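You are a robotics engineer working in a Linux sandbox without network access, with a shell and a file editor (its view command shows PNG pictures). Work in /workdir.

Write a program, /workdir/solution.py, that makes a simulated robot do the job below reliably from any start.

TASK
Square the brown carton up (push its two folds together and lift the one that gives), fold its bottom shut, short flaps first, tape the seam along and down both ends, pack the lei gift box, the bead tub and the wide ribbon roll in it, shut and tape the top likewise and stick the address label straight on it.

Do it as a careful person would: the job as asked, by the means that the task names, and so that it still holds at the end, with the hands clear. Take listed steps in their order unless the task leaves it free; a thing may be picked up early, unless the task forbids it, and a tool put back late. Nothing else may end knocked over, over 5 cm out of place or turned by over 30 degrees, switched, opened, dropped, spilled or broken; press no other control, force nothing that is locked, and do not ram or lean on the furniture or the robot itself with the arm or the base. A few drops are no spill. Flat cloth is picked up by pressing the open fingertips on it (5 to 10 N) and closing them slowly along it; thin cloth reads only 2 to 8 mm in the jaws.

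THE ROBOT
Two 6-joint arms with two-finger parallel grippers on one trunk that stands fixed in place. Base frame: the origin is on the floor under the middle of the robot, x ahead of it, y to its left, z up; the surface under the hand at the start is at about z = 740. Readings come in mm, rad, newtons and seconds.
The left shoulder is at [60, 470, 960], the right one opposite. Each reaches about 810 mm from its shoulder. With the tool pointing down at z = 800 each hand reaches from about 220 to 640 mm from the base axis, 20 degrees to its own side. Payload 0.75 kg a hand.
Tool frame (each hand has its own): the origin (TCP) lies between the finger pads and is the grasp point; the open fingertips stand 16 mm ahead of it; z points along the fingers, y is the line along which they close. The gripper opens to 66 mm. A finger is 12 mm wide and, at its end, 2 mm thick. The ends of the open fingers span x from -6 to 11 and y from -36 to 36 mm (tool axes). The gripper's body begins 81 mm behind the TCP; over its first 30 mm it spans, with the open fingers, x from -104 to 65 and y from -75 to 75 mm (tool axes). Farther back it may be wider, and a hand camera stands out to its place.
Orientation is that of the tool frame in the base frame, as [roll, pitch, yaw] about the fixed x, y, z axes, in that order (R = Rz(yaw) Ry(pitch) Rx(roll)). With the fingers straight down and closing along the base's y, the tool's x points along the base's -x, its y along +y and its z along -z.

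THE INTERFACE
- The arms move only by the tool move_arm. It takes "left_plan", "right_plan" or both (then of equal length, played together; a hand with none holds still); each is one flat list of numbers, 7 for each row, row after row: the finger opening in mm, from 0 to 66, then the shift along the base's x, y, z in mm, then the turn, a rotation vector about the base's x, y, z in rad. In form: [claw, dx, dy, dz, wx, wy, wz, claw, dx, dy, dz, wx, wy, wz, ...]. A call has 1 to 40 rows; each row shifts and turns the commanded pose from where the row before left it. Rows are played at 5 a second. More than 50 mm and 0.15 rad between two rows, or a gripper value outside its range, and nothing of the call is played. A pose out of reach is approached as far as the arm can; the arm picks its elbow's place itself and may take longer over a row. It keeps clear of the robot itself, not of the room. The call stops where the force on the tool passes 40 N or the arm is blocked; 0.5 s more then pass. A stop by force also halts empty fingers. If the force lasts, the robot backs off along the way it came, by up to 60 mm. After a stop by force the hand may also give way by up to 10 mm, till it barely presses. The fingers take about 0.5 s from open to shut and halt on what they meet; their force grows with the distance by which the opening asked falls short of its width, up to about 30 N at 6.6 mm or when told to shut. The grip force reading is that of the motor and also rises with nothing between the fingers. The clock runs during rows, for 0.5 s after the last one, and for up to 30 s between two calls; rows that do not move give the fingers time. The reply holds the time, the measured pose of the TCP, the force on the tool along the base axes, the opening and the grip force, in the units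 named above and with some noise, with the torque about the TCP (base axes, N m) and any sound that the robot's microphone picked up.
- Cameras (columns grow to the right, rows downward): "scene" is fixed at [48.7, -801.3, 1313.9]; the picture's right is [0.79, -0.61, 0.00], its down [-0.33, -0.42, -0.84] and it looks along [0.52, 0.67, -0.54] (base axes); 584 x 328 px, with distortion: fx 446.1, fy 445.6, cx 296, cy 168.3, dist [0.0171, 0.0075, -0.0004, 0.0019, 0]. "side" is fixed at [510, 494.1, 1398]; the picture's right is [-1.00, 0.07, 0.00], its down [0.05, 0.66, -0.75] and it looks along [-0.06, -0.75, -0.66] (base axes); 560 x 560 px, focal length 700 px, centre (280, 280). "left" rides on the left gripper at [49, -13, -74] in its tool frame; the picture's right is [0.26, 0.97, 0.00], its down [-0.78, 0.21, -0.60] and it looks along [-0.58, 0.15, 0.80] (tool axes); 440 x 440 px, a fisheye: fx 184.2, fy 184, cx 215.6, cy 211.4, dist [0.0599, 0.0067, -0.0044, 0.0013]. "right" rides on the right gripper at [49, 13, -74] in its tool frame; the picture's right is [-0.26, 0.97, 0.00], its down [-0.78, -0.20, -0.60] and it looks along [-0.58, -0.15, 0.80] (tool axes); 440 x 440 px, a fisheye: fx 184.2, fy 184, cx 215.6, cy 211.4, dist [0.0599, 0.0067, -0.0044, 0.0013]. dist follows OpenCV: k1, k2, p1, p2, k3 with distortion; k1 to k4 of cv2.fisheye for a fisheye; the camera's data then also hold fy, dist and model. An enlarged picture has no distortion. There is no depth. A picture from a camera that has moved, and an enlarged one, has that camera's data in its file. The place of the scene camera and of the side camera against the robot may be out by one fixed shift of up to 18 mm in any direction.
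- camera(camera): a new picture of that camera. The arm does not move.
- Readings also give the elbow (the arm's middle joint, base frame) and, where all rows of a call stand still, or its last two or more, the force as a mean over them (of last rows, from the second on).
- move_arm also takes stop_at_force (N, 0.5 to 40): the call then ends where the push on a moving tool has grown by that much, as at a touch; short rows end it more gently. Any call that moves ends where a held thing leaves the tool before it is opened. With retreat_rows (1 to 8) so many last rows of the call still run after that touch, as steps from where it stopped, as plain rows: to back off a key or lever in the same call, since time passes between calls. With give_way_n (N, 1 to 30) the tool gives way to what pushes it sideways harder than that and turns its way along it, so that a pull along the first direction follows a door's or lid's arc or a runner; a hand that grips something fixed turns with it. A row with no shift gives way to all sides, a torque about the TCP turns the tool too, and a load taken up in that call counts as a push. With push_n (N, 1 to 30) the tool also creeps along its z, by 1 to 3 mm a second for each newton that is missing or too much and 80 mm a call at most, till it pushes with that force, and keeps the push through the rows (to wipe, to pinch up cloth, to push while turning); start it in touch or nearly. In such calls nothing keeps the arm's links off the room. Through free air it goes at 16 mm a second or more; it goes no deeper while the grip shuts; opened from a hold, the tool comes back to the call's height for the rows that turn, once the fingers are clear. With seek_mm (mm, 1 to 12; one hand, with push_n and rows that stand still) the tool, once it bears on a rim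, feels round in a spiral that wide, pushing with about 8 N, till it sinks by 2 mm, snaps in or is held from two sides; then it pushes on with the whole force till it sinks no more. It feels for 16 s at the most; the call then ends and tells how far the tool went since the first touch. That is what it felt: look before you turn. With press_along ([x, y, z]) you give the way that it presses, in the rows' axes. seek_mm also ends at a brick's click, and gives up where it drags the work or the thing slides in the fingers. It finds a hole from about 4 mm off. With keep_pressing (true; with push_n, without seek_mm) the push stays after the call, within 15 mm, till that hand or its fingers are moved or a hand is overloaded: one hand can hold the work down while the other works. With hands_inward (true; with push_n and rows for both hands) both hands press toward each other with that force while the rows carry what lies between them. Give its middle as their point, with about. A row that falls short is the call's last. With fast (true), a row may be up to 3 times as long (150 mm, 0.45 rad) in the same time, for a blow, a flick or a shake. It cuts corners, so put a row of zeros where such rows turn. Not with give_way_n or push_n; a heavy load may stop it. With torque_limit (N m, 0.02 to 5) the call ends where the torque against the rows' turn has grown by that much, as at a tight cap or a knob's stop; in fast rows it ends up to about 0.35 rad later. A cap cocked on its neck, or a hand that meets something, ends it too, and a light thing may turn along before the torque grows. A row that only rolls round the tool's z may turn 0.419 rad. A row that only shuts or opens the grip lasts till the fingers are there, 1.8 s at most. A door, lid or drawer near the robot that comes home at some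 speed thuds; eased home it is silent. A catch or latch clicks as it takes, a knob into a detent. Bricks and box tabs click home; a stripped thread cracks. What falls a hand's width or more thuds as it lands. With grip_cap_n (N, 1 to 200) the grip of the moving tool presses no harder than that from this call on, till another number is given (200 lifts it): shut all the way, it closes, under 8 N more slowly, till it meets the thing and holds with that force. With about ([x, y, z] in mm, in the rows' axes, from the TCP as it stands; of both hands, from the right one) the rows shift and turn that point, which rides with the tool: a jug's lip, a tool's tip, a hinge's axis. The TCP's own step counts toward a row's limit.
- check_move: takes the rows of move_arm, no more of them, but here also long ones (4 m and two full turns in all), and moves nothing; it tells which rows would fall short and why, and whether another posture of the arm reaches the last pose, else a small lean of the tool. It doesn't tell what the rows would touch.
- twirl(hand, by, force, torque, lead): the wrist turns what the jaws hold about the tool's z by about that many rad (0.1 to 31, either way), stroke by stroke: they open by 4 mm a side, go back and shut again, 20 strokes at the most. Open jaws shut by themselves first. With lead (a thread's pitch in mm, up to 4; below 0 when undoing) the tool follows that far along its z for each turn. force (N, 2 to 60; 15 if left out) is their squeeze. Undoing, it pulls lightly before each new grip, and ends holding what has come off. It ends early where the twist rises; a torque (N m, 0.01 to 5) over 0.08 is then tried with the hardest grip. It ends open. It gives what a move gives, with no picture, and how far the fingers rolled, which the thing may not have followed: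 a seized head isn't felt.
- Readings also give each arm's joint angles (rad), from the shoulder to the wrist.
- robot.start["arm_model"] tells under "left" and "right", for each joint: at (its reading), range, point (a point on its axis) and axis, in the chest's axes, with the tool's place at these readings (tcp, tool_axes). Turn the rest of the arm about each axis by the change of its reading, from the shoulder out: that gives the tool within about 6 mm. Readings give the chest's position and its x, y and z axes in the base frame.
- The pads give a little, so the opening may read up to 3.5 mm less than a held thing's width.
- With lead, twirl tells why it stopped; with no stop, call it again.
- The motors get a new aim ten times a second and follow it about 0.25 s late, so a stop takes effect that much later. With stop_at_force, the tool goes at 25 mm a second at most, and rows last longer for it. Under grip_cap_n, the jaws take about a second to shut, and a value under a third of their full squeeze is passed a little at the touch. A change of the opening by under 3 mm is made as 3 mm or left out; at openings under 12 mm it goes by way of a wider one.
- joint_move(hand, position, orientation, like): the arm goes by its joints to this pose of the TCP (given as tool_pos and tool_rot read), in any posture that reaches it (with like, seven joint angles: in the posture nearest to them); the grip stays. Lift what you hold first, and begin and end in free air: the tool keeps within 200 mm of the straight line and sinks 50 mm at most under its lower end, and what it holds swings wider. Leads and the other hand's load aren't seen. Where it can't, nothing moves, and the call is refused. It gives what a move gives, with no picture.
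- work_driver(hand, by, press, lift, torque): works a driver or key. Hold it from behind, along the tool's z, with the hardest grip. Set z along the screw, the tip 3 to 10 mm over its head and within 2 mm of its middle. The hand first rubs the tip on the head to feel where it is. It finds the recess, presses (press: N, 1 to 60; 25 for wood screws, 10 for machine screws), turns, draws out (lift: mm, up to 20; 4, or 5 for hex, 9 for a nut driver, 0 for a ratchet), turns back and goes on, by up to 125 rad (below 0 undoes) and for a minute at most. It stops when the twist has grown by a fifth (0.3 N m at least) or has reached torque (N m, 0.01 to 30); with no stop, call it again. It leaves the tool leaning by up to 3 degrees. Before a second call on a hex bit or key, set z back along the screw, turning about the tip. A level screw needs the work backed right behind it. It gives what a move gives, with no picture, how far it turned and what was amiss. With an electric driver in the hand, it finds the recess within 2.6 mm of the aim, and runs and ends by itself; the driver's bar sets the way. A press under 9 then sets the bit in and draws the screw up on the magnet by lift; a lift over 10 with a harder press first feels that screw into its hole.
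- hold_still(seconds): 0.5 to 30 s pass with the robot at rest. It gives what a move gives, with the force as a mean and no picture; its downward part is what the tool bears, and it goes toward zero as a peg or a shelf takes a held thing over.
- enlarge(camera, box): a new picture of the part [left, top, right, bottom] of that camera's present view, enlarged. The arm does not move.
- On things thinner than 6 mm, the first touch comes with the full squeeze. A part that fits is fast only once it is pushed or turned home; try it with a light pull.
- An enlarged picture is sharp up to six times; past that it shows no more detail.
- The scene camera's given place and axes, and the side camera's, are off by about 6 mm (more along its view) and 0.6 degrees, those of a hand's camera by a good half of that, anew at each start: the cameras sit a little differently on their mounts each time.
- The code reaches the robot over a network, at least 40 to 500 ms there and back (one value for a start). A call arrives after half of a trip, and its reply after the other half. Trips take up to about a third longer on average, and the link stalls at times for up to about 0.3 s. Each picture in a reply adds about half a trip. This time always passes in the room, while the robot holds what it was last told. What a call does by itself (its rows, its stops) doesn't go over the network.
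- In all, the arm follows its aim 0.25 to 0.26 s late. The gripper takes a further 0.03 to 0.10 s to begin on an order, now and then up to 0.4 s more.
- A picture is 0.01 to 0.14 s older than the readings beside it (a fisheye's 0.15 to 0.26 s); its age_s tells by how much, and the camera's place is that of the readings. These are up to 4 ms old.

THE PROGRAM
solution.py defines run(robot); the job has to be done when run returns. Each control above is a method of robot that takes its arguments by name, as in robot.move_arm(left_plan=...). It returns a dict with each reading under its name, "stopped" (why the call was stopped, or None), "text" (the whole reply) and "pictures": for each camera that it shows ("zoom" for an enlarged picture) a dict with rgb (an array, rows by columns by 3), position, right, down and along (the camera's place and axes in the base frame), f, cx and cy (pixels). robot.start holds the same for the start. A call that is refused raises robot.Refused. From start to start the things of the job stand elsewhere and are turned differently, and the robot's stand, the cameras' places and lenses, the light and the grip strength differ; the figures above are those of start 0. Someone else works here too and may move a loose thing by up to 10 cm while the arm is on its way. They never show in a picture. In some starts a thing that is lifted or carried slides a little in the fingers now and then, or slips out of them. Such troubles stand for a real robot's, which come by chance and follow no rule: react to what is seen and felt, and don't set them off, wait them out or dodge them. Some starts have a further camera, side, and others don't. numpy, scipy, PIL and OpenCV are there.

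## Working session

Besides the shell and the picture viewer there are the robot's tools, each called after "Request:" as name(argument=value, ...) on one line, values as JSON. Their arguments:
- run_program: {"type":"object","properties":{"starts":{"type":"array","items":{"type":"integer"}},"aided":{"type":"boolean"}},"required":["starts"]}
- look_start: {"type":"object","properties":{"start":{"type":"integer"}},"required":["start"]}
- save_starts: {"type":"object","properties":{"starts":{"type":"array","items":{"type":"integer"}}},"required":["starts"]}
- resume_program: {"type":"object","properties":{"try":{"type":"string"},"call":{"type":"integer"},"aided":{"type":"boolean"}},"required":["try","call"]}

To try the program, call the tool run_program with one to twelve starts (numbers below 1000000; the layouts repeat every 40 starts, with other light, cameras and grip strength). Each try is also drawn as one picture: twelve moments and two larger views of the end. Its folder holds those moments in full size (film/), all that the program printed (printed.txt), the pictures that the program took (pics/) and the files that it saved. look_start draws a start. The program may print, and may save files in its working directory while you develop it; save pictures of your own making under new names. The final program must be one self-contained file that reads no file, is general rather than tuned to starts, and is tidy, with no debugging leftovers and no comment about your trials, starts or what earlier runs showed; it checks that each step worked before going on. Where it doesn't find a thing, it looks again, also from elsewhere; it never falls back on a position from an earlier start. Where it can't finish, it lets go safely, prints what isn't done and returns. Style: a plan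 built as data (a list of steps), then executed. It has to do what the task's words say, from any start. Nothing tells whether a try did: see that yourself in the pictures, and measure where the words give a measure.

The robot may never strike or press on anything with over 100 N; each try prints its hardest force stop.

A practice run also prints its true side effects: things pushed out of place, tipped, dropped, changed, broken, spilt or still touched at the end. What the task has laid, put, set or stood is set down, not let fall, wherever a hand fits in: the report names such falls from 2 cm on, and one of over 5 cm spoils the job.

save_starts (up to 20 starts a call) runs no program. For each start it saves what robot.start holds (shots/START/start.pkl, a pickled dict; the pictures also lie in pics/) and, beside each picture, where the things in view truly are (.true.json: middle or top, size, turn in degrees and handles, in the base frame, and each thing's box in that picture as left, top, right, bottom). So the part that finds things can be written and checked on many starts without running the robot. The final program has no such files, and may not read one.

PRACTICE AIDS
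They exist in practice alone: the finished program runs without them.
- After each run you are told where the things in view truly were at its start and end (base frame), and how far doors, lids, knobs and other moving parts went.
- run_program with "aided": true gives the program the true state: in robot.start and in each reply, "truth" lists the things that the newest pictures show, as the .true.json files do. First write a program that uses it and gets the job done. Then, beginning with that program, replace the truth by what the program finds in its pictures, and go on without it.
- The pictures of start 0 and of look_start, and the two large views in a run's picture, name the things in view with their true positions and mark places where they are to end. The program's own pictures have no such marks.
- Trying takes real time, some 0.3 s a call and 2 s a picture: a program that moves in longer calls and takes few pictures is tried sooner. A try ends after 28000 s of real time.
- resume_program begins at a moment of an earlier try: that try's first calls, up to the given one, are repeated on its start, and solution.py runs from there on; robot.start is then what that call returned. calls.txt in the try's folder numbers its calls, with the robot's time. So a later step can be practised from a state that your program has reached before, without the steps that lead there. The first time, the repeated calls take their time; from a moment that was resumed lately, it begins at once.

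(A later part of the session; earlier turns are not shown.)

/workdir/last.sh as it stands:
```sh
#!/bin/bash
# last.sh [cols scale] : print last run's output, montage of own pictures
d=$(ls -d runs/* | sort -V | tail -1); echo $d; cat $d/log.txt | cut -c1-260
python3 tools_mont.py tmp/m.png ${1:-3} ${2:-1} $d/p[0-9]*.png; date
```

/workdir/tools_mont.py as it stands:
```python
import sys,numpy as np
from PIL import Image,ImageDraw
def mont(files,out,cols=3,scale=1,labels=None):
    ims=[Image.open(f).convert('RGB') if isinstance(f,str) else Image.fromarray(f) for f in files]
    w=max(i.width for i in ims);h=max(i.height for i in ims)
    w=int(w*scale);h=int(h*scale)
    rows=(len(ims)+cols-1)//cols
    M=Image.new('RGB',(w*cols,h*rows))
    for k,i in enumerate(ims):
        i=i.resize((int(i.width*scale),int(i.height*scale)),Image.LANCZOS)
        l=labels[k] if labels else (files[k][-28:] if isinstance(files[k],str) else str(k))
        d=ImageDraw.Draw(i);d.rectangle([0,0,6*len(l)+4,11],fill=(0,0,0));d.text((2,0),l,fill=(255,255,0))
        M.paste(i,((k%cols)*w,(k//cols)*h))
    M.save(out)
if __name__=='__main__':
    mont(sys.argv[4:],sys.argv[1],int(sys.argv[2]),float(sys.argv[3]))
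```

```bash
cd /workdir && ls && ls runs | tail -5 && cat dev/kin.py dev/exp.py && cat solution.py
```

```text
dev
last.sh
pics
runs
shots
solution.py
start0
tmp
tools_mont.py
013_start37
014_start37
015_start37
016_start37
017_start37
import numpy as np
from scipy.spatial.transform import Rotation as Rot
def Rx(a): c,s=np.cos(a),np.sin(a); return np.array([[1,0,0],[0,c,-s],[0,s,c]])
def Ry(a): c,s=np.cos(a),np.sin(a); return np.array([[c,0,s],[0,1,0],[-s,0,c]])
def Rz(a): c,s=np.cos(a),np.sin(a); return np.array([[c,-s,0],[s,c,0],[0,0,1]])
def rv(R): return Rot.from_matrix(R).as_rotvec()
def Rv(v): return Rot.from_rotvec(v).as_matrix()
def V(*a): return np.array(a,float)
def unit(v): v=np.asarray(v,float); return v/np.linalg.norm(v)
rad=np.radians; deg=np.degrees
def tool(az,tilt,roll=0):
    """fingers lean `tilt` deg from straight down toward azimuth az; roll about z."""
    return Rz(rad(az))@Ry(np.pi-rad(tilt))@Rz(rad(roll))
SH={'left':V(60,470,960),'right':V(60,-470,960)}
L1,L2,L3,OFF=305.85,300.0,199.7,0.196
LIM=np.array([[-3.054,3.054],[-1.815,1.2217],[0.035,3.107],[-3.054,3.054],[-1.8326,2.199],[-3.054,3.054]])
def q6(hand,j):
    s=-1 if hand=='left' else 1
    return np.array([s*j[0],j[1],j[3],s*j[4],j[5],s*j[6]])
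def q7(hand,q):
    s=-1 if hand=='left' else 1
    return [s*q[0],q[1],0.0,q[2],s*q[3],q[4],s*q[5]]
def fk(hand,q):
    A=Rz(q[0]); e=SH[hand]+A@Ry(q[1]+OFF)@V(0,0,L1); B=A@Ry(q[1]+q[2]); w=e+B@V(0,0,L2)
    R=B@Rz(q[3])@Ry(q[4])@Rz(q[5]); return w+R@V(0,0,L3),R,e,w
def ik(hand,p,R,flip=False):
    w=p-R[:,2]*L3-SH[hand]; d=np.linalg.norm(w)
    if d>L1+L2-0.5: return None
    q0=np.arctan2(w[1],w[0]); ph=np.arctan2(np.hypot(w[0],w[1]),w[2])
    a=np.arccos(np.clip((L1*L1+d*d-L2*L2)/(2*L1*d),-1,1)); b=np.arccos(np.clip((d*d-L1*L1-L2*L2)/(2*L1*L2),-1,1))
    q1=ph-a-OFF; q2=b+OFF
    M=(Rz(q0)@Ry(q1+q2)).T@R
    s=-1 if flip else 1
    return np.array([q0,q1,q2,np.arctan2(s*M[1,2],s*M[0,2]),s*np.arccos(np.clip(M[2,2],-1,1)),np.arctan2(s*M[2,1],-s*M[2,0])])
KP=V(65,265,227,78,37,10.4)*1000
def jac(hand,q):
    p,R,_,_=fk(hand,q); J=np.zeros((6,6))
    for i in range(6):
        d=q.copy(); d[i]+=1e-5; p2,R2,_,_=fk(hand,d); J[:3,i]=(p2-p)/1e-5; J[3:,i]=rv(R2@R.T)/1e-5
    return J
def load(hand,p,R,F):
    q=ik(hand,p,R); q=q+jac(hand,q)[:3].T@np.asarray(F,float)/KP
    return fk(hand,q)[:2]
def frame(z,x=None,y=None):
    z=unit(z)
    if x is not None: x=np.asarray(x,float); x=unit(x-z*(x@z)); y=np.cross(z,x)
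    else: y=np.asarray(y,float); y=unit(y-z*(y@z)); x=np.cross(y,z)
    return np.column_stack([x,y,z])
import numpy as np, pickle, time, os
from kin import *
np.set_printoptions(precision=1,suppress=True,linewidth=200)
H=('left','right')
class X:
    def __init__(s,robot,frm=None):
        s.rb=robot; s.r=robot.start; s.n=0; s.log=[]; s.pics=[]
        if frm:
            d=pickle.load(open(f'/workdir/runs/{frm[0]}/st_{frm[1]}.pkl','rb')); s.cmd=d['cmd']; s.r=d['r']; s.n=frm[1]; s.k=d['k']
        else:
            s.cmd={h:[*s.meas(h),66.] for h in H}; s.k={}
    def mark(s,name=''):
        pickle.dump(dict(cmd=s.cmd,r={k:v for k,v in s.r.items() if k!='pictures'},k=s.k),open(f'st_{s.n}.pkl','wb')); print('MARK',name,s.n)
    def meas(s,h): return np.array(s.r[h+'_tool_pos'],float),Rot.from_euler('xyz',s.r[h+'_tool_rot']).as_matrix()
    def call(s,name,**k):
        r=getattr(s.rb,name)(**k); s.n+=1
        if 'left_tool_pos' in r: s.r=r
        return r
    def rows(s,h,wps,n):
        p,R,g=s.cmd[h]; out=[]
        for (p2,R2,g2),m in zip(wps,n):
            dp=(p2-p)/m; dw=rv(R2@R.T)/m
            out+=[[g2,*dp,*dw]]*m; p,R,g=p2,R2,g2
        return out,[p,R,g]
    def go(s,left=None,right=None,v=30,w=0.12,wait=0,say=True,**kw):
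        P={h:x for h,x in (('left',left),('right',right)) if x is not None}
        N=None
        for h in P:
            x=P[h] if isinstance(P[h],list) else [P[h]]
            cur=s.cmd[h]; full=[]; n=[]
            for wp in x:
                wp=list(wp)+[None]*(3-len(wp)); wp=[c if a is None else a for a,c in zip(wp,cur)]; wp[0]=np.array(wp[0],float)
                n.append(int(max(1,np.ceil(np.linalg.norm(wp[0]-cur[0])/v),np.ceil(np.linalg.norm(rv(wp[1]@cur[1].T))/w)))); full.append(wp); cur=wp
            P[h]=full; N=n if N is None else [max(a,b) for a,b in zip(N,n)]
        RW={}; END={}
        for h in P:
            RW[h],END[h]=s.rows(h,P[h],N); RW[h]+=[[END[h][2],0,0,0,0,0,0]]*wait
        tot=sum(N)+wait
        for i in range(0,tot,40):
            r=s.call('move_arm',**{h+'_plan':[float(a) for row in RW[h][i:i+40] for a in row] for h in P},**kw)
            if r['stopped']: break
        for h in P:
            s.cmd[h]=END[h] if not r['stopped'] else [*s.meas(h),END[h][2]]
        if r['stopped']:
            print('STOPPED',r['stopped'][:110])
            if 'stop_at_force' not in kw: s.stops=getattr(s,'stops',0)+1
            if getattr(s,'stops',0)>1: s.pic('side',truth=True); s.pic('scene'); raise RuntimeError('stops')
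        for k in r:
            if 'sound' in k or 'note' in k: print(k,r[k])
        if say:
            for h in P: s.say(h)
        return r
    def say(s,h):
        p,R=s.meas(h); c=s.cmd[h]
        print(f"{s.n} t{s.r['time']:.0f} {h[0]} p{p} e{p-c[0]} er{deg(rv(R@c[1].T))} F{np.array(s.r[h+'_force'])} w{s.r[h+'_width']} g{s.r[h+'_finger_force']}")
    def fix(s,h,p,R,n=2,**kw):
        for _ in range(n):
            m,M=s.meas(h); c=s.cmd[h]
            s.go(**{h:(c[0]+(p-m),R@M.T@c[1])},**kw)
    def pic(s,cam,box=None,truth=False):
        r=s.call('enlarge',camera=cam,box=box) if box else s.call('camera',camera=cam)
        p=list(r['pictures'].values())[0]; T={t['name']:t for t in r.get('truth',[])}; s.T=T
        pickle.dump(dict(cam=cam,pic={k:v for k,v in p.items() if k!='rgb'},T=T,r={k:v for k,v in s.r.items() if k!='pictures'}),open(f'pic_{s.n}.pkl','wb'))
        from PIL import Image
        Image.fromarray(p['rgb']).save(f'p{s.n:03d}_{cam}.png')
        if truth: print(s.n,'TRUTH',' '.join(sorted(''.join(w[0] for w in n.split()[2:][::-1]).replace('fb','B',1).replace('ft','T',1)+'=%d'%t['now'] for n,t in T.items() if 'now' in t)),*[(n[-6:],T[n]['centre'],T[n]['yaw'],T[n]['tilt']) for n in ('brown carton','red tape gun') if n in T])
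        return p
import builtins
def print(*a):
    with open('log.txt','a') as f: builtins.print(*a,file=f)
def tip(p,R,back=0): return np.array(p,float)-R[:,2]*(16-back)
def proj(c,P):
    Q=np.asarray(P,float)-c['position']; x=Q@c['right']; y=Q@c['down']; z=Q@c['along']
    if c.get('model')=='fisheye':
        r=np.hypot(x,y)+1e-9; t=np.arctan2(r,z); k=c['dist']; d=t*(1+k[0]*t**2+k[1]*t**4+k[2]*t**6+k[3]*t**8)/r; x,y=x*d,y*d
    else: x,y=x/z,y/z
    return np.stack([c['cx']+c['f']*x,c['cy']+c.get('fy',c['f'])*y],-1)
def zoom(x,cam,P,half,truth=False):
    c=x.k.get(cam)
    if c is None:
        c={k:v for k,v in x.call('camera',camera=cam)['pictures'][cam].items() if k!='rgb'}
        if cam not in H: x.k[cam]=c
    u,v=proj(c,P); h=c['f']*half/np.linalg.norm(np.asarray(P)-c['position']); w=h*(584/328 if cam=='scene' else 1)
    W,Hh={'scene':(584,328),'side':(560,560)}.get(cam,(440,440)); u=np.clip(u,w,W-w); v=np.clip(v,h,Hh-h)
    return x.pic(cam,[max(0,int(u-w)),max(0,int(v-h)),min(W,int(u+w)),min(Hh,int(v+h))],truth=truth)
import sys; sys.path.insert(0,'/workdir/dev')
from exp import *
def run(robot):
    x=X(robot,('016_start37',27))
    RR=tool(90,45,90)
    x.go(right=(tip(V(350,-356,733),RR),),v=4)
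    def arc(a,r=130): return (tip(V(350,-227-r*np.cos(rad(a)),737+150*np.sin(rad(a))),RR),)
    x.go(right=[arc(a) for a in range(1,9,1)]); x.pic('side',truth=True)
    x.go(right=[arc(a) for a in range(9,16,1)]); x.pic('side',truth=True); x.mark()
    x.go(right=[arc(a) for a in range(16,30,1)]); x.pic('side',truth=True); x.mark()
    x.go(right=[arc(a) for a in range(28,0,-3)]); x.pic('side',truth=True)
```

View /workdir/start0/pics/000_scene.png

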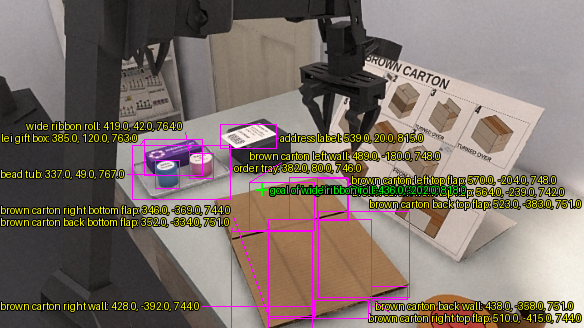

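```bash
cd /workdir && ./last.sh 2 1
```

```text
runs/017_start37
28 t46 r p[ 350.7 -375.4  753.7] e[ 0.7 -8.1  9.4] er[ 0.9 -0.4 -1.3] F[-1.7 -6.3  2.1] w0.0 g25.5
29 t48 r p[ 350.3 -374.3  771.7] e[ 0.3 -7.3  2.5] er[ 0.7  0.2 -1.6] F[ 1.7 -4.1 -3.5] w0.0 g25.2
30 TRUTH Bb=0 Bf=0 Bl=0 Br=0 Tf=0 Tl=0 Tr=0 wb=171 wl=9 wr=9 ('carton', [450.0, -115.0, 742.0], -89.0, 0)
31 t51 r p[ 350.  -370.9  788.9] e[ 0.  -7.   1.8] er[ 0.7  0.3 -1.5] F[ 2.2 -3.6 -4. ] w0.0 g25.7
32 TRUTH Bb=0 Bf=0 Bl=0 Br=1 Tf=0 Tl=0 Tr=0 wb=163 wl=16 wr=16 ('carton', [450.0, -115.0, 742.0], -89.0, 0)
MARK  32
33 t55 r p[ 352.2 -367.4  819.7] e[  2.2 -15.4  -1.3] er[ 0.   0.5 -2.8] F[  3.4  -8.4 -10.2] w0.0 g25.6
34 TRUTH Bb=-12 Bf=-3 Bl=4 Br=0 Tf=1 Tl=0 Tr=0 wb=162 wl=17 wr=17 ('carton', [452.0, -112.0, 746.0], -89.0, 2)
MARK  34
35 t58 r p[ 348.3 -372.8  760.7] e[-1.7 -4.5  9.8] er[ 1.  -0.2 -1.1] F[-2.6 -4.2  7.2] w0.0 g25.2
36 TRUTH Bb=-2 Bf=0 Bl=0 Tb=0 Tf=0 Tl=0 Tr=0 wb=178 wl=2 wr=2 ('carton', [452.0, -112.0, 742.0], -89.0, 0)
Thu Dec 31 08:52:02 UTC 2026
```

View /workdir/tmp/m.png

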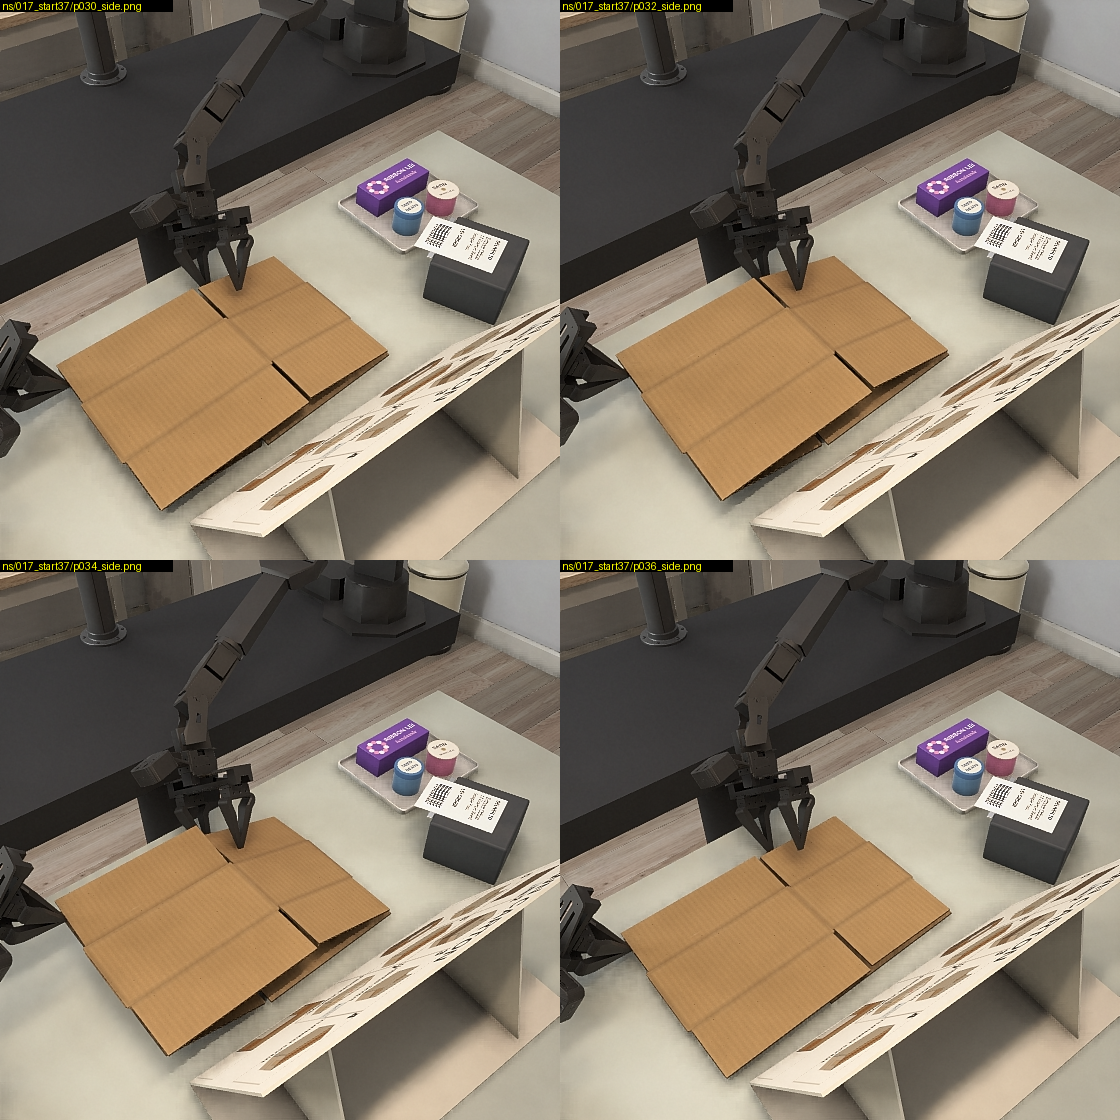

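```bash
cd /workdir && ls runs/00[1-9]* tmp | head -150 | tr '\n' ' '; cat runs/009_start37/log.txt; cat runs/009_start37/calls.txt | cut -c1-200 | head -20; cat last.sh tools_mont.py
```

```text
runs/003_start7: calls.txt film film.png pics printed.txt solution.py  runs/004_start7: calls.txt film film.png pics printed.txt solution.py  runs/005_start1: calls.txt film film.png pics printed.txt solution.py  runs/005_start11: calls.txt film film.png pics printed.txt solution.py  runs/005_start5: calls.txt film film.png pics printed.txt solution.py  runs/006_start2: calls.txt film film.png p017_left.png p018_right.png p019_side.png p020_scene.png pic_17.pkl pic_18.pkl pic_19.pkl pic_20.pkl pics printed.txt solution.py st_20.pkl  runs/007_start37: calls.txt film film.png log.txt p005_side.png p007_side.png p009_side.png p010_scene.png p012_side.png p014_side.png p016_side.png p018_side.png pic_10.pkl pic_12.pkl pic_14.pkl pic_16.pkl pic_18.pkl pic_5.pkl pic_7.pkl pic_9.pkl pics printed.txt solution.py st_10.pkl st_18.pkl  runs/008_start37: calls.txt film film.png log.txt p003_side.png p005_side.png p007_side.png pic_3.pkl pic_5.pkl pic_7.pkl pics printed.txt solution.py  runs/009_start37: calls.txt film film.png log.txt p002_right.png p007_right.png p009_right.png p010_scene.png p012_right.png p020_side.png p022_side.png p024_side.png p025_scene.png p027_side.png p029_side.png p031_side.png p033_side.png pic_10.pkl pic_12.pkl pic_2.pkl pic_20.pkl pic_22.pkl pic_24.pkl pic_25.pkl pic_27.pkl pic_29.pkl pic_31.pkl pic_33.pkl pic_7.pkl pic_9.pkl pics printed.txt solution.py st_15.pkl st_25.pkl st_33.pkl  tmp: m.png m2.png 1 t4 r p[ 424.6 -480.6  935.1] e[-5.4 -0.6  5.1] er[ 1.   0.4 -0. ] F[-2.6 -0.5  0.2] w66.0 g0.1
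2 TRUTH Bb=0 Bl=0 Br=0 Tb=0 Tr=0 wb=178 wr=2 ('carton', [450.0, -117.0, 742.0], -90.0, 0) ('pe gun', [438.0, -466.0, 769.0], 0.0, 0)
3 t6 r p[ 393.3 -482.2  830. ] e[0.3 0.8 9. ] er[ 0.9 -0.3  0.2] F[0.9 0.1 1.1] w50.0 g0.1
4 t6 r p[ 392.5 -484.9  821.7] e[-0.2 -1.1  9.7] er[ 1.2 -0.5 -0.4] F[0.6 0.8 0.9] w50.0 g0.1
5 t8 r p[ 392.4 -485.4  771.4] e[-0.3 -1.6  9.4] er[ 1.1 -0.5 -0.4] F[ 0.6 -0.1  1.6] w50.0 g0.0
6 t10 r p[ 392.4 -484.6  770.8] e[-0.3 -0.8  8.8] er[ 0.9 -0.5  0.3] F[0.6 0.  5.6] w21.8 g32.8
7 TRUTH Bb=0 Bf=0 Br=0 Tb=0 Tr=0 wb=178 wr=2 ('carton', [450.0, -117.0, 742.0], -90.0, 0) ('pe gun', [439.0, -469.0, 769.0], -1.0, 0)
8 t13 r p[ 383.1 -483.5  838.2] e[-9.6  0.3 -3.8] er[1.2 1.9 0.1] F[-0.3  0.  -6.5] w21.6 g32.6
9 TRUTH Bb=0 Bf=0 Br=0 Tb=0 Tr=0 wb=178 wr=2 ('carton', [450.0, -117.0, 742.0], -90.0, 0) ('pe gun', [430.0, -467.0, 820.0], -1.0, 20)
10 TRUTH Bb=0 Bf=0 Br=0 Tb=0 Tr=0 wb=178 wr=2 ('carton', [450.0, -117.0, 742.0], -90.0, 0) ('pe gun', [430.0, -467.0, 820.0], -1.0, 20)
[-0.09, 0.17, 0.0]
11 t18 r p[ 386.9 -611.2  845.4] e[-5.8  2.6  3.4] er[1.5 0.4 0.2] F[-2.   1.9 -3.1] w21.6 g32.7
12 TRUTH Bb=0 Br=0 Tr=0 wb=178 wr=2 ('carton', [450.0, -117.0, 742.0], -90.0, 0) ('pe gun', [434.0, -597.0, 824.0], -1.0, 22)
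13 t21 r p[ 391.4 -613.2  772.6] e[-1.3  0.6  8.6] er[ 1.2 -0.4  0.5] F[ 0.4 -0.6  3.6] w21.6 g32.7
14 t22 r p[ 391.5 -613.3  772.1] e[-1.2  0.5  8.1] er[ 1.2 -0.4  0.1] F[-0.4 -0.1  1.8] w49.6 g0.0
15 t24 r p[ 387.4 -610.6  859.8] e[-5.3  3.2 -2.2] er[ 1.8  0.9 -0. ] F[-0.3 -0.5 -3.4] w49.6 g0.0
MARK  15
16 t28 l p[447.1  18.4 860.5] e[-3.9  2.1 -0.8] er[ 0.2  1.  -0.5] F[-3.1  2.5  1.1] w0.0 g25.1
16 t28 r p[ 446.8 -399.7  867.3] e[-4.2 -2.5  4.2] er[ 0.6  0.3 -0.6] F[-3.4  0.5  1.3] w0.0 g18.0
17 t30 l p[445.5  18.9 761.2] e[-5.5  2.6 -0.1] er[ 0.1  1.3 -0.9] F[-2.6  1.9  2. ] w0.0 g25.1
17 t30 r p[ 448.1 -399.2  766.3] e[-2.9 -2.   8.2] er[ 0.9  0.1 -0.6] F[0.1 0.7 1.1] w0.0 g18.4
18 t31 l p[447.2  12.4 751.3] e[-3.8  4.1 -1. ] er[ 0.   1.2 -0.9] F[-2.4  2.1  1.9] w0.0 g25.1
18 t31 r p[ 447.5 -396.4  757.8] e[-3.5 -2.2  7.7] er[ 0.9  0.2 -0.7] F[-1.1  0.3  1. ] w0.0 g18.2
19 t33 r p[ 448.6 -381.4  757.3] e[-2.4 -2.2  6.2] er[ 1.1  0.1 -0.3] F[ 0.8 -0.8  1.4] w0.0 g17.9
20 TRUTH Bb=0 Bl=0 Br=0 Tb=0 Tf=0 Tl=0 Tr=0 wb=178 wl=2 wr=2 ('carton', [450.0, -117.0, 742.0], -90.0, 0)
21 t38 r p[ 446.6 -360.8  821. ] e[-4.4 -2.2 -3.1] er[ 1.   1.2 -0.7] F[ 1.6 -0.5 -1.8] w0.0 g17.4
22 TRUTH Bb=0 Bl=0 Br=0 Tb=0 Tf=0 Tl=0 Tr=0 wb=178 wl=2 wr=2 ('carton', [450.0, -116.0, 742.0], -90.0, 0)
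23 t43 r p[ 446.  -238.6  883.4] e[-5.  -4.1  1.1] er[ 0.6  0.7 -0.3] F[-2.6 -1.   0.2] w0.0 g18.0
24 TRUTH Bb=0 Bf=0 Bl=0 Tb=0 Tf=0 Tl=0 Tr=0 wb=178 wl=2 wr=2 ('carton', [450.0, -116.0, 742.0], -90.0, 0)
25 TRUTH Bb=0 Bf=0 Bl=0 Tb=0 Tf=0 Tl=0 Tr=0 wb=178 wl=2 wr=2 ('carton', [450.0, -116.0, 742.0], -90.0, 0)
MARK  25
26 t46 r p[ 450.7 -291.7  871.9] e[-0.3 -0.5  5. ] er[ 0.6 -0.1 -0.4] F[1.  0.3 1.3] w0.0 g18.2
27 TRUTH Bb=0 Bl=0 Br=0 Tb=0 Tf=0 Tl=0 Tr=0 wb=178 wl=2 wr=2 ('carton', [450.0, -116.0, 742.0], -90.0, 0)
28 t51 r p[ 446.5 -203.1  879.5] e[-4.5 -4.6  2.8] er[ 0.5  0.5 -0.3] F[-3.7 -1.9  1. ] w0.0 g17.8
29 TRUTH Bb=0 Bf=0 Bl=0 Tb=0 Tf=0 Tl=0 Tr=0 wb=178 wl=2 wr=2 ('carton', [450.0, -116.0, 742.0], -90.0, 0)
30 t55 r p[ 449.6 -291.6  867.8] e[-1.4 -0.4  0.9] er[ 0.5  0.5 -0.4] F[ 2.8  0.8 -1.3] w0.0 g18.8
31 TRUTH Bb=0 Bl=0 Br=0 Tb=0 Tf=0 Tl=0 Tr=0 wb=178 wl=2 wr=2 ('carton', [450.0, -116.0, 742.0], -90.0, 0)
33 TRUTH Bb=0 Bl=0 Br=0 Tb=0 Tf=0 Tl=0 Tr=0 wb=178 wl=2 wr=2 ('carton', [450.0, -116.0, 742.0], -90.0, 0)
MARK  33
1 3.5 s move_arm
2 3.7 s camera
3 5.5 s move_arm
4 6.5 s move_arm
5 8.0 s move_arm
6 9.8 s move_arm
7 10.0 s camera
8 13.4 s move_arm
9 13.7 s camera
10 14.2 s camera
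11 17.8 s move_arm
12 18.0 s camera
13 20.7 s move_arm
14 22.4 s move_arm
15 23.9 s move_arm
16 27.6 s move_arm
17 29.8 s move_arm
18 31.1 s move_arm
19 33.1 s move_arm
20 33.4 s camera
#!/bin/bash
# last.sh [cols scale] : print last run's output, montage of own pictures
d=$(ls -d runs/* | sort -V | tail -1); echo $d; cat $d/log.txt | cut -c1-260
python3 tools_mont.py tmp/m.png ${1:-3} ${2:-1} $d/p[0-9]*.png; date
import sys,numpy as np
from PIL import Image,ImageDraw
def mont(files,out,cols=3,scale=1,labels=None):
    ims=[Image.open(f).convert('RGB') if isinstance(f,str) else Image.fromarray(f) for f in files]
    w=max(i.width for i in ims);h=max(i.height for i in ims)
    w=int(w*scale);h=int(h*scale)
    rows=(len(ims)+cols-1)//cols
    M=Image.new('RGB',(w*cols,h*rows))
    for k,i in enumerate(ims):
        i=i.resize((int(i.width*scale),int(i.height*scale)),Image.LANCZOS)
        l=labels[k] if labels else (files[k][-28:] if isinstance(files[k],str) else str(k))
        d=ImageDraw.Draw(i);d.rectangle([0,0,6*len(l)+4,11],fill=(0,0,0));d.text((2,0),l,fill=(255,255,0))
        M.paste(i,((k%cols)*w,(k//cols)*h))
    M.save(out)
if __name__=='__main__':
    mont(sys.argv[4:],sys.argv[1],int(sys.argv[2]),float(sys.argv[3]))
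```

```bash
cd /workdir && ls runs/003_start7/pics runs/004_start7/pics runs/005_start1/pics runs/002*/pics runs/001*/pics | grep -v json | tr '\n' ' '; cat runs/009_start37/solution.py | head -24; python3 tools_mont.py tmp/m.png 4 0.6 runs/003_start7/pics/*zoom*.png runs/004_start7/pics/*zoom*.png
```

```text
runs/003_start7/pics: 000_left.png 000_right.png 000_scene.png 000_side.png 001_zoom.png 002_zoom.png 003_zoom.png 004_zoom.png 005_zoom.png 006_side.png  runs/004_start7/pics: 000_left.png 000_right.png 000_scene.png 000_side.png 001_zoom.png 002_zoom.png 003_zoom.png 004_zoom.png 005_zoom.png 006_zoom.png  runs/005_start1/pics: 000_left.png 000_right.png 000_scene.png 000_side.png 001_zoom.png 002_zoom.png import sys; sys.path.insert(0,'/workdir/dev')
from exp import *
def run(robot):
    x=X(robot)
    x.go(right=(V(430,-480,930),tool(0,0),66)); x.pic('right',truth=True)
    g=x.T['red tape gun']; G=Rz(rad(g['yaw'])); p=V(*g['centre'])+G@V(-45,-17,2); R=tool(g['yaw'],0)
    x.go(right=(p+V(0,0,50),R,50)); x.fix('right',p+V(0,0,50),R,1); x.go(right=(x.cmd['right'][0]-V(0,0,50),),v=15)
    x.go(right=(None,None,0),wait=3); x.pic('right',truth=True); c=x.cmd['right'][0]
    x.go(right=(c+V(0,0,80),),v=10,wait=4); x.pic('right',truth=True); x.pic('scene',truth=True); print(x.r['right_torque'])
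    x.go(right=(c+V(0,-130,80),),v=15,wait=4);  x.pic('right',truth=True)
    x.go(right=(c+V(0,-130,2),),v=10,wait=1); x.go(right=(None,None,50),wait=2); x.go(right=(c+V(0,-130,100),))
    x.mark()
    RL=tool(-90,45,0); RR=tool(90,35,90)
    x.go(left=(tip(V(451,5,850),RL),RL,0),right=(tip(V(451,-388,850),RR),RR,0))
    x.go(left=(tip(V(451,5,750),RL),RL,0),right=(tip(V(451,-388,745),RR),RR,0),v=15)
    x.go(left=(tip(V(451,-3,741),RL),RL,0),right=(tip(V(451,-385,737),RR),RR,0),v=5)
    x.go(right=(tip(V(451,-370,738),RR),RR,0),v=3)
    x.pic('side',truth=True)
    def arc(a,r=146): return (tip(V(451,-227-r*np.cos(rad(a))+4,738+r*np.sin(rad(a))),RR),)
    x.go(right=[arc(a) for a in range(2,31,2)]); x.pic('side',truth=True)
    x.go(right=[arc(a,146-(a-30)/4) for a in range(32,91,3)]); x.pic('side',truth=True); x.pic('scene',truth=True); x.mark()
    x.go(right=[arc(a,130) for a in range(90,60,-3)]); x.pic('side',truth=True)
    x.go(right=[arc(a,130) for a in range(60,106,3)]); x.pic('side',truth=True)
    x.go(right=[arc(a,130) for a in range(105,60,-3)]); x.pic('side',truth=True)ls: cannot access 'runs/002*/pics': No such file or directory
ls: cannot access 'runs/001*/pics': No such file or directory
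```

View /workdir/tmp/m.png

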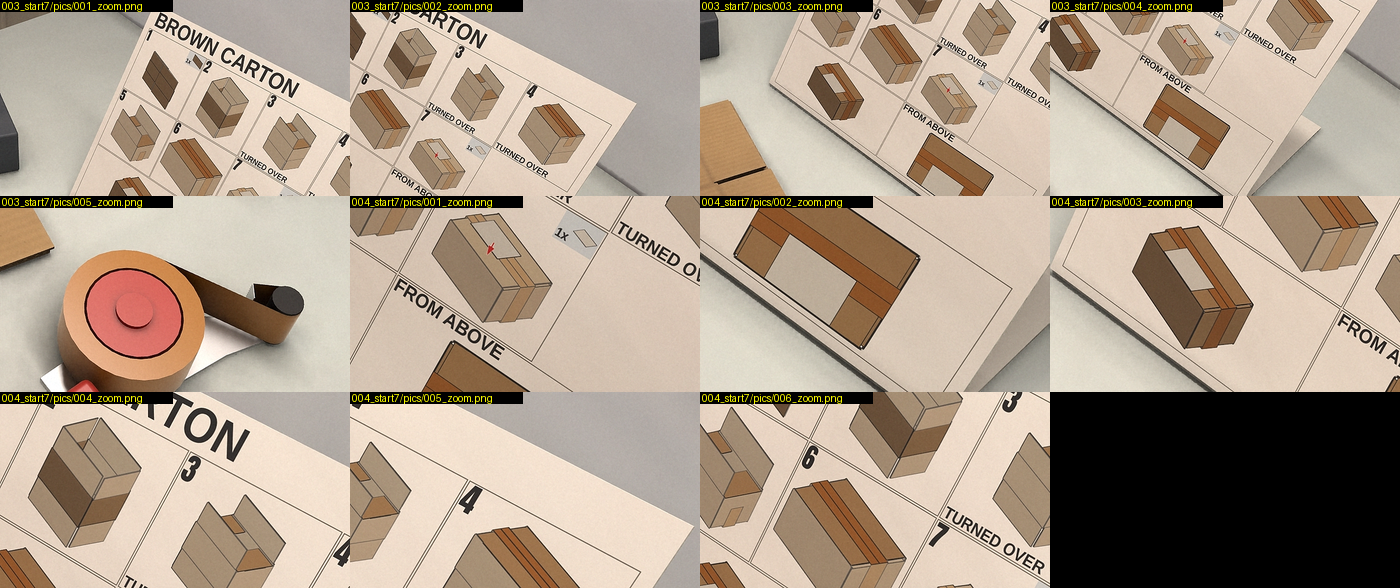

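```bash
cd /workdir && python3 tools_mont.py tmp/m.png 3 0.9 runs/005_start*/pics/*zoom*.png
```

```text
(no output)
```

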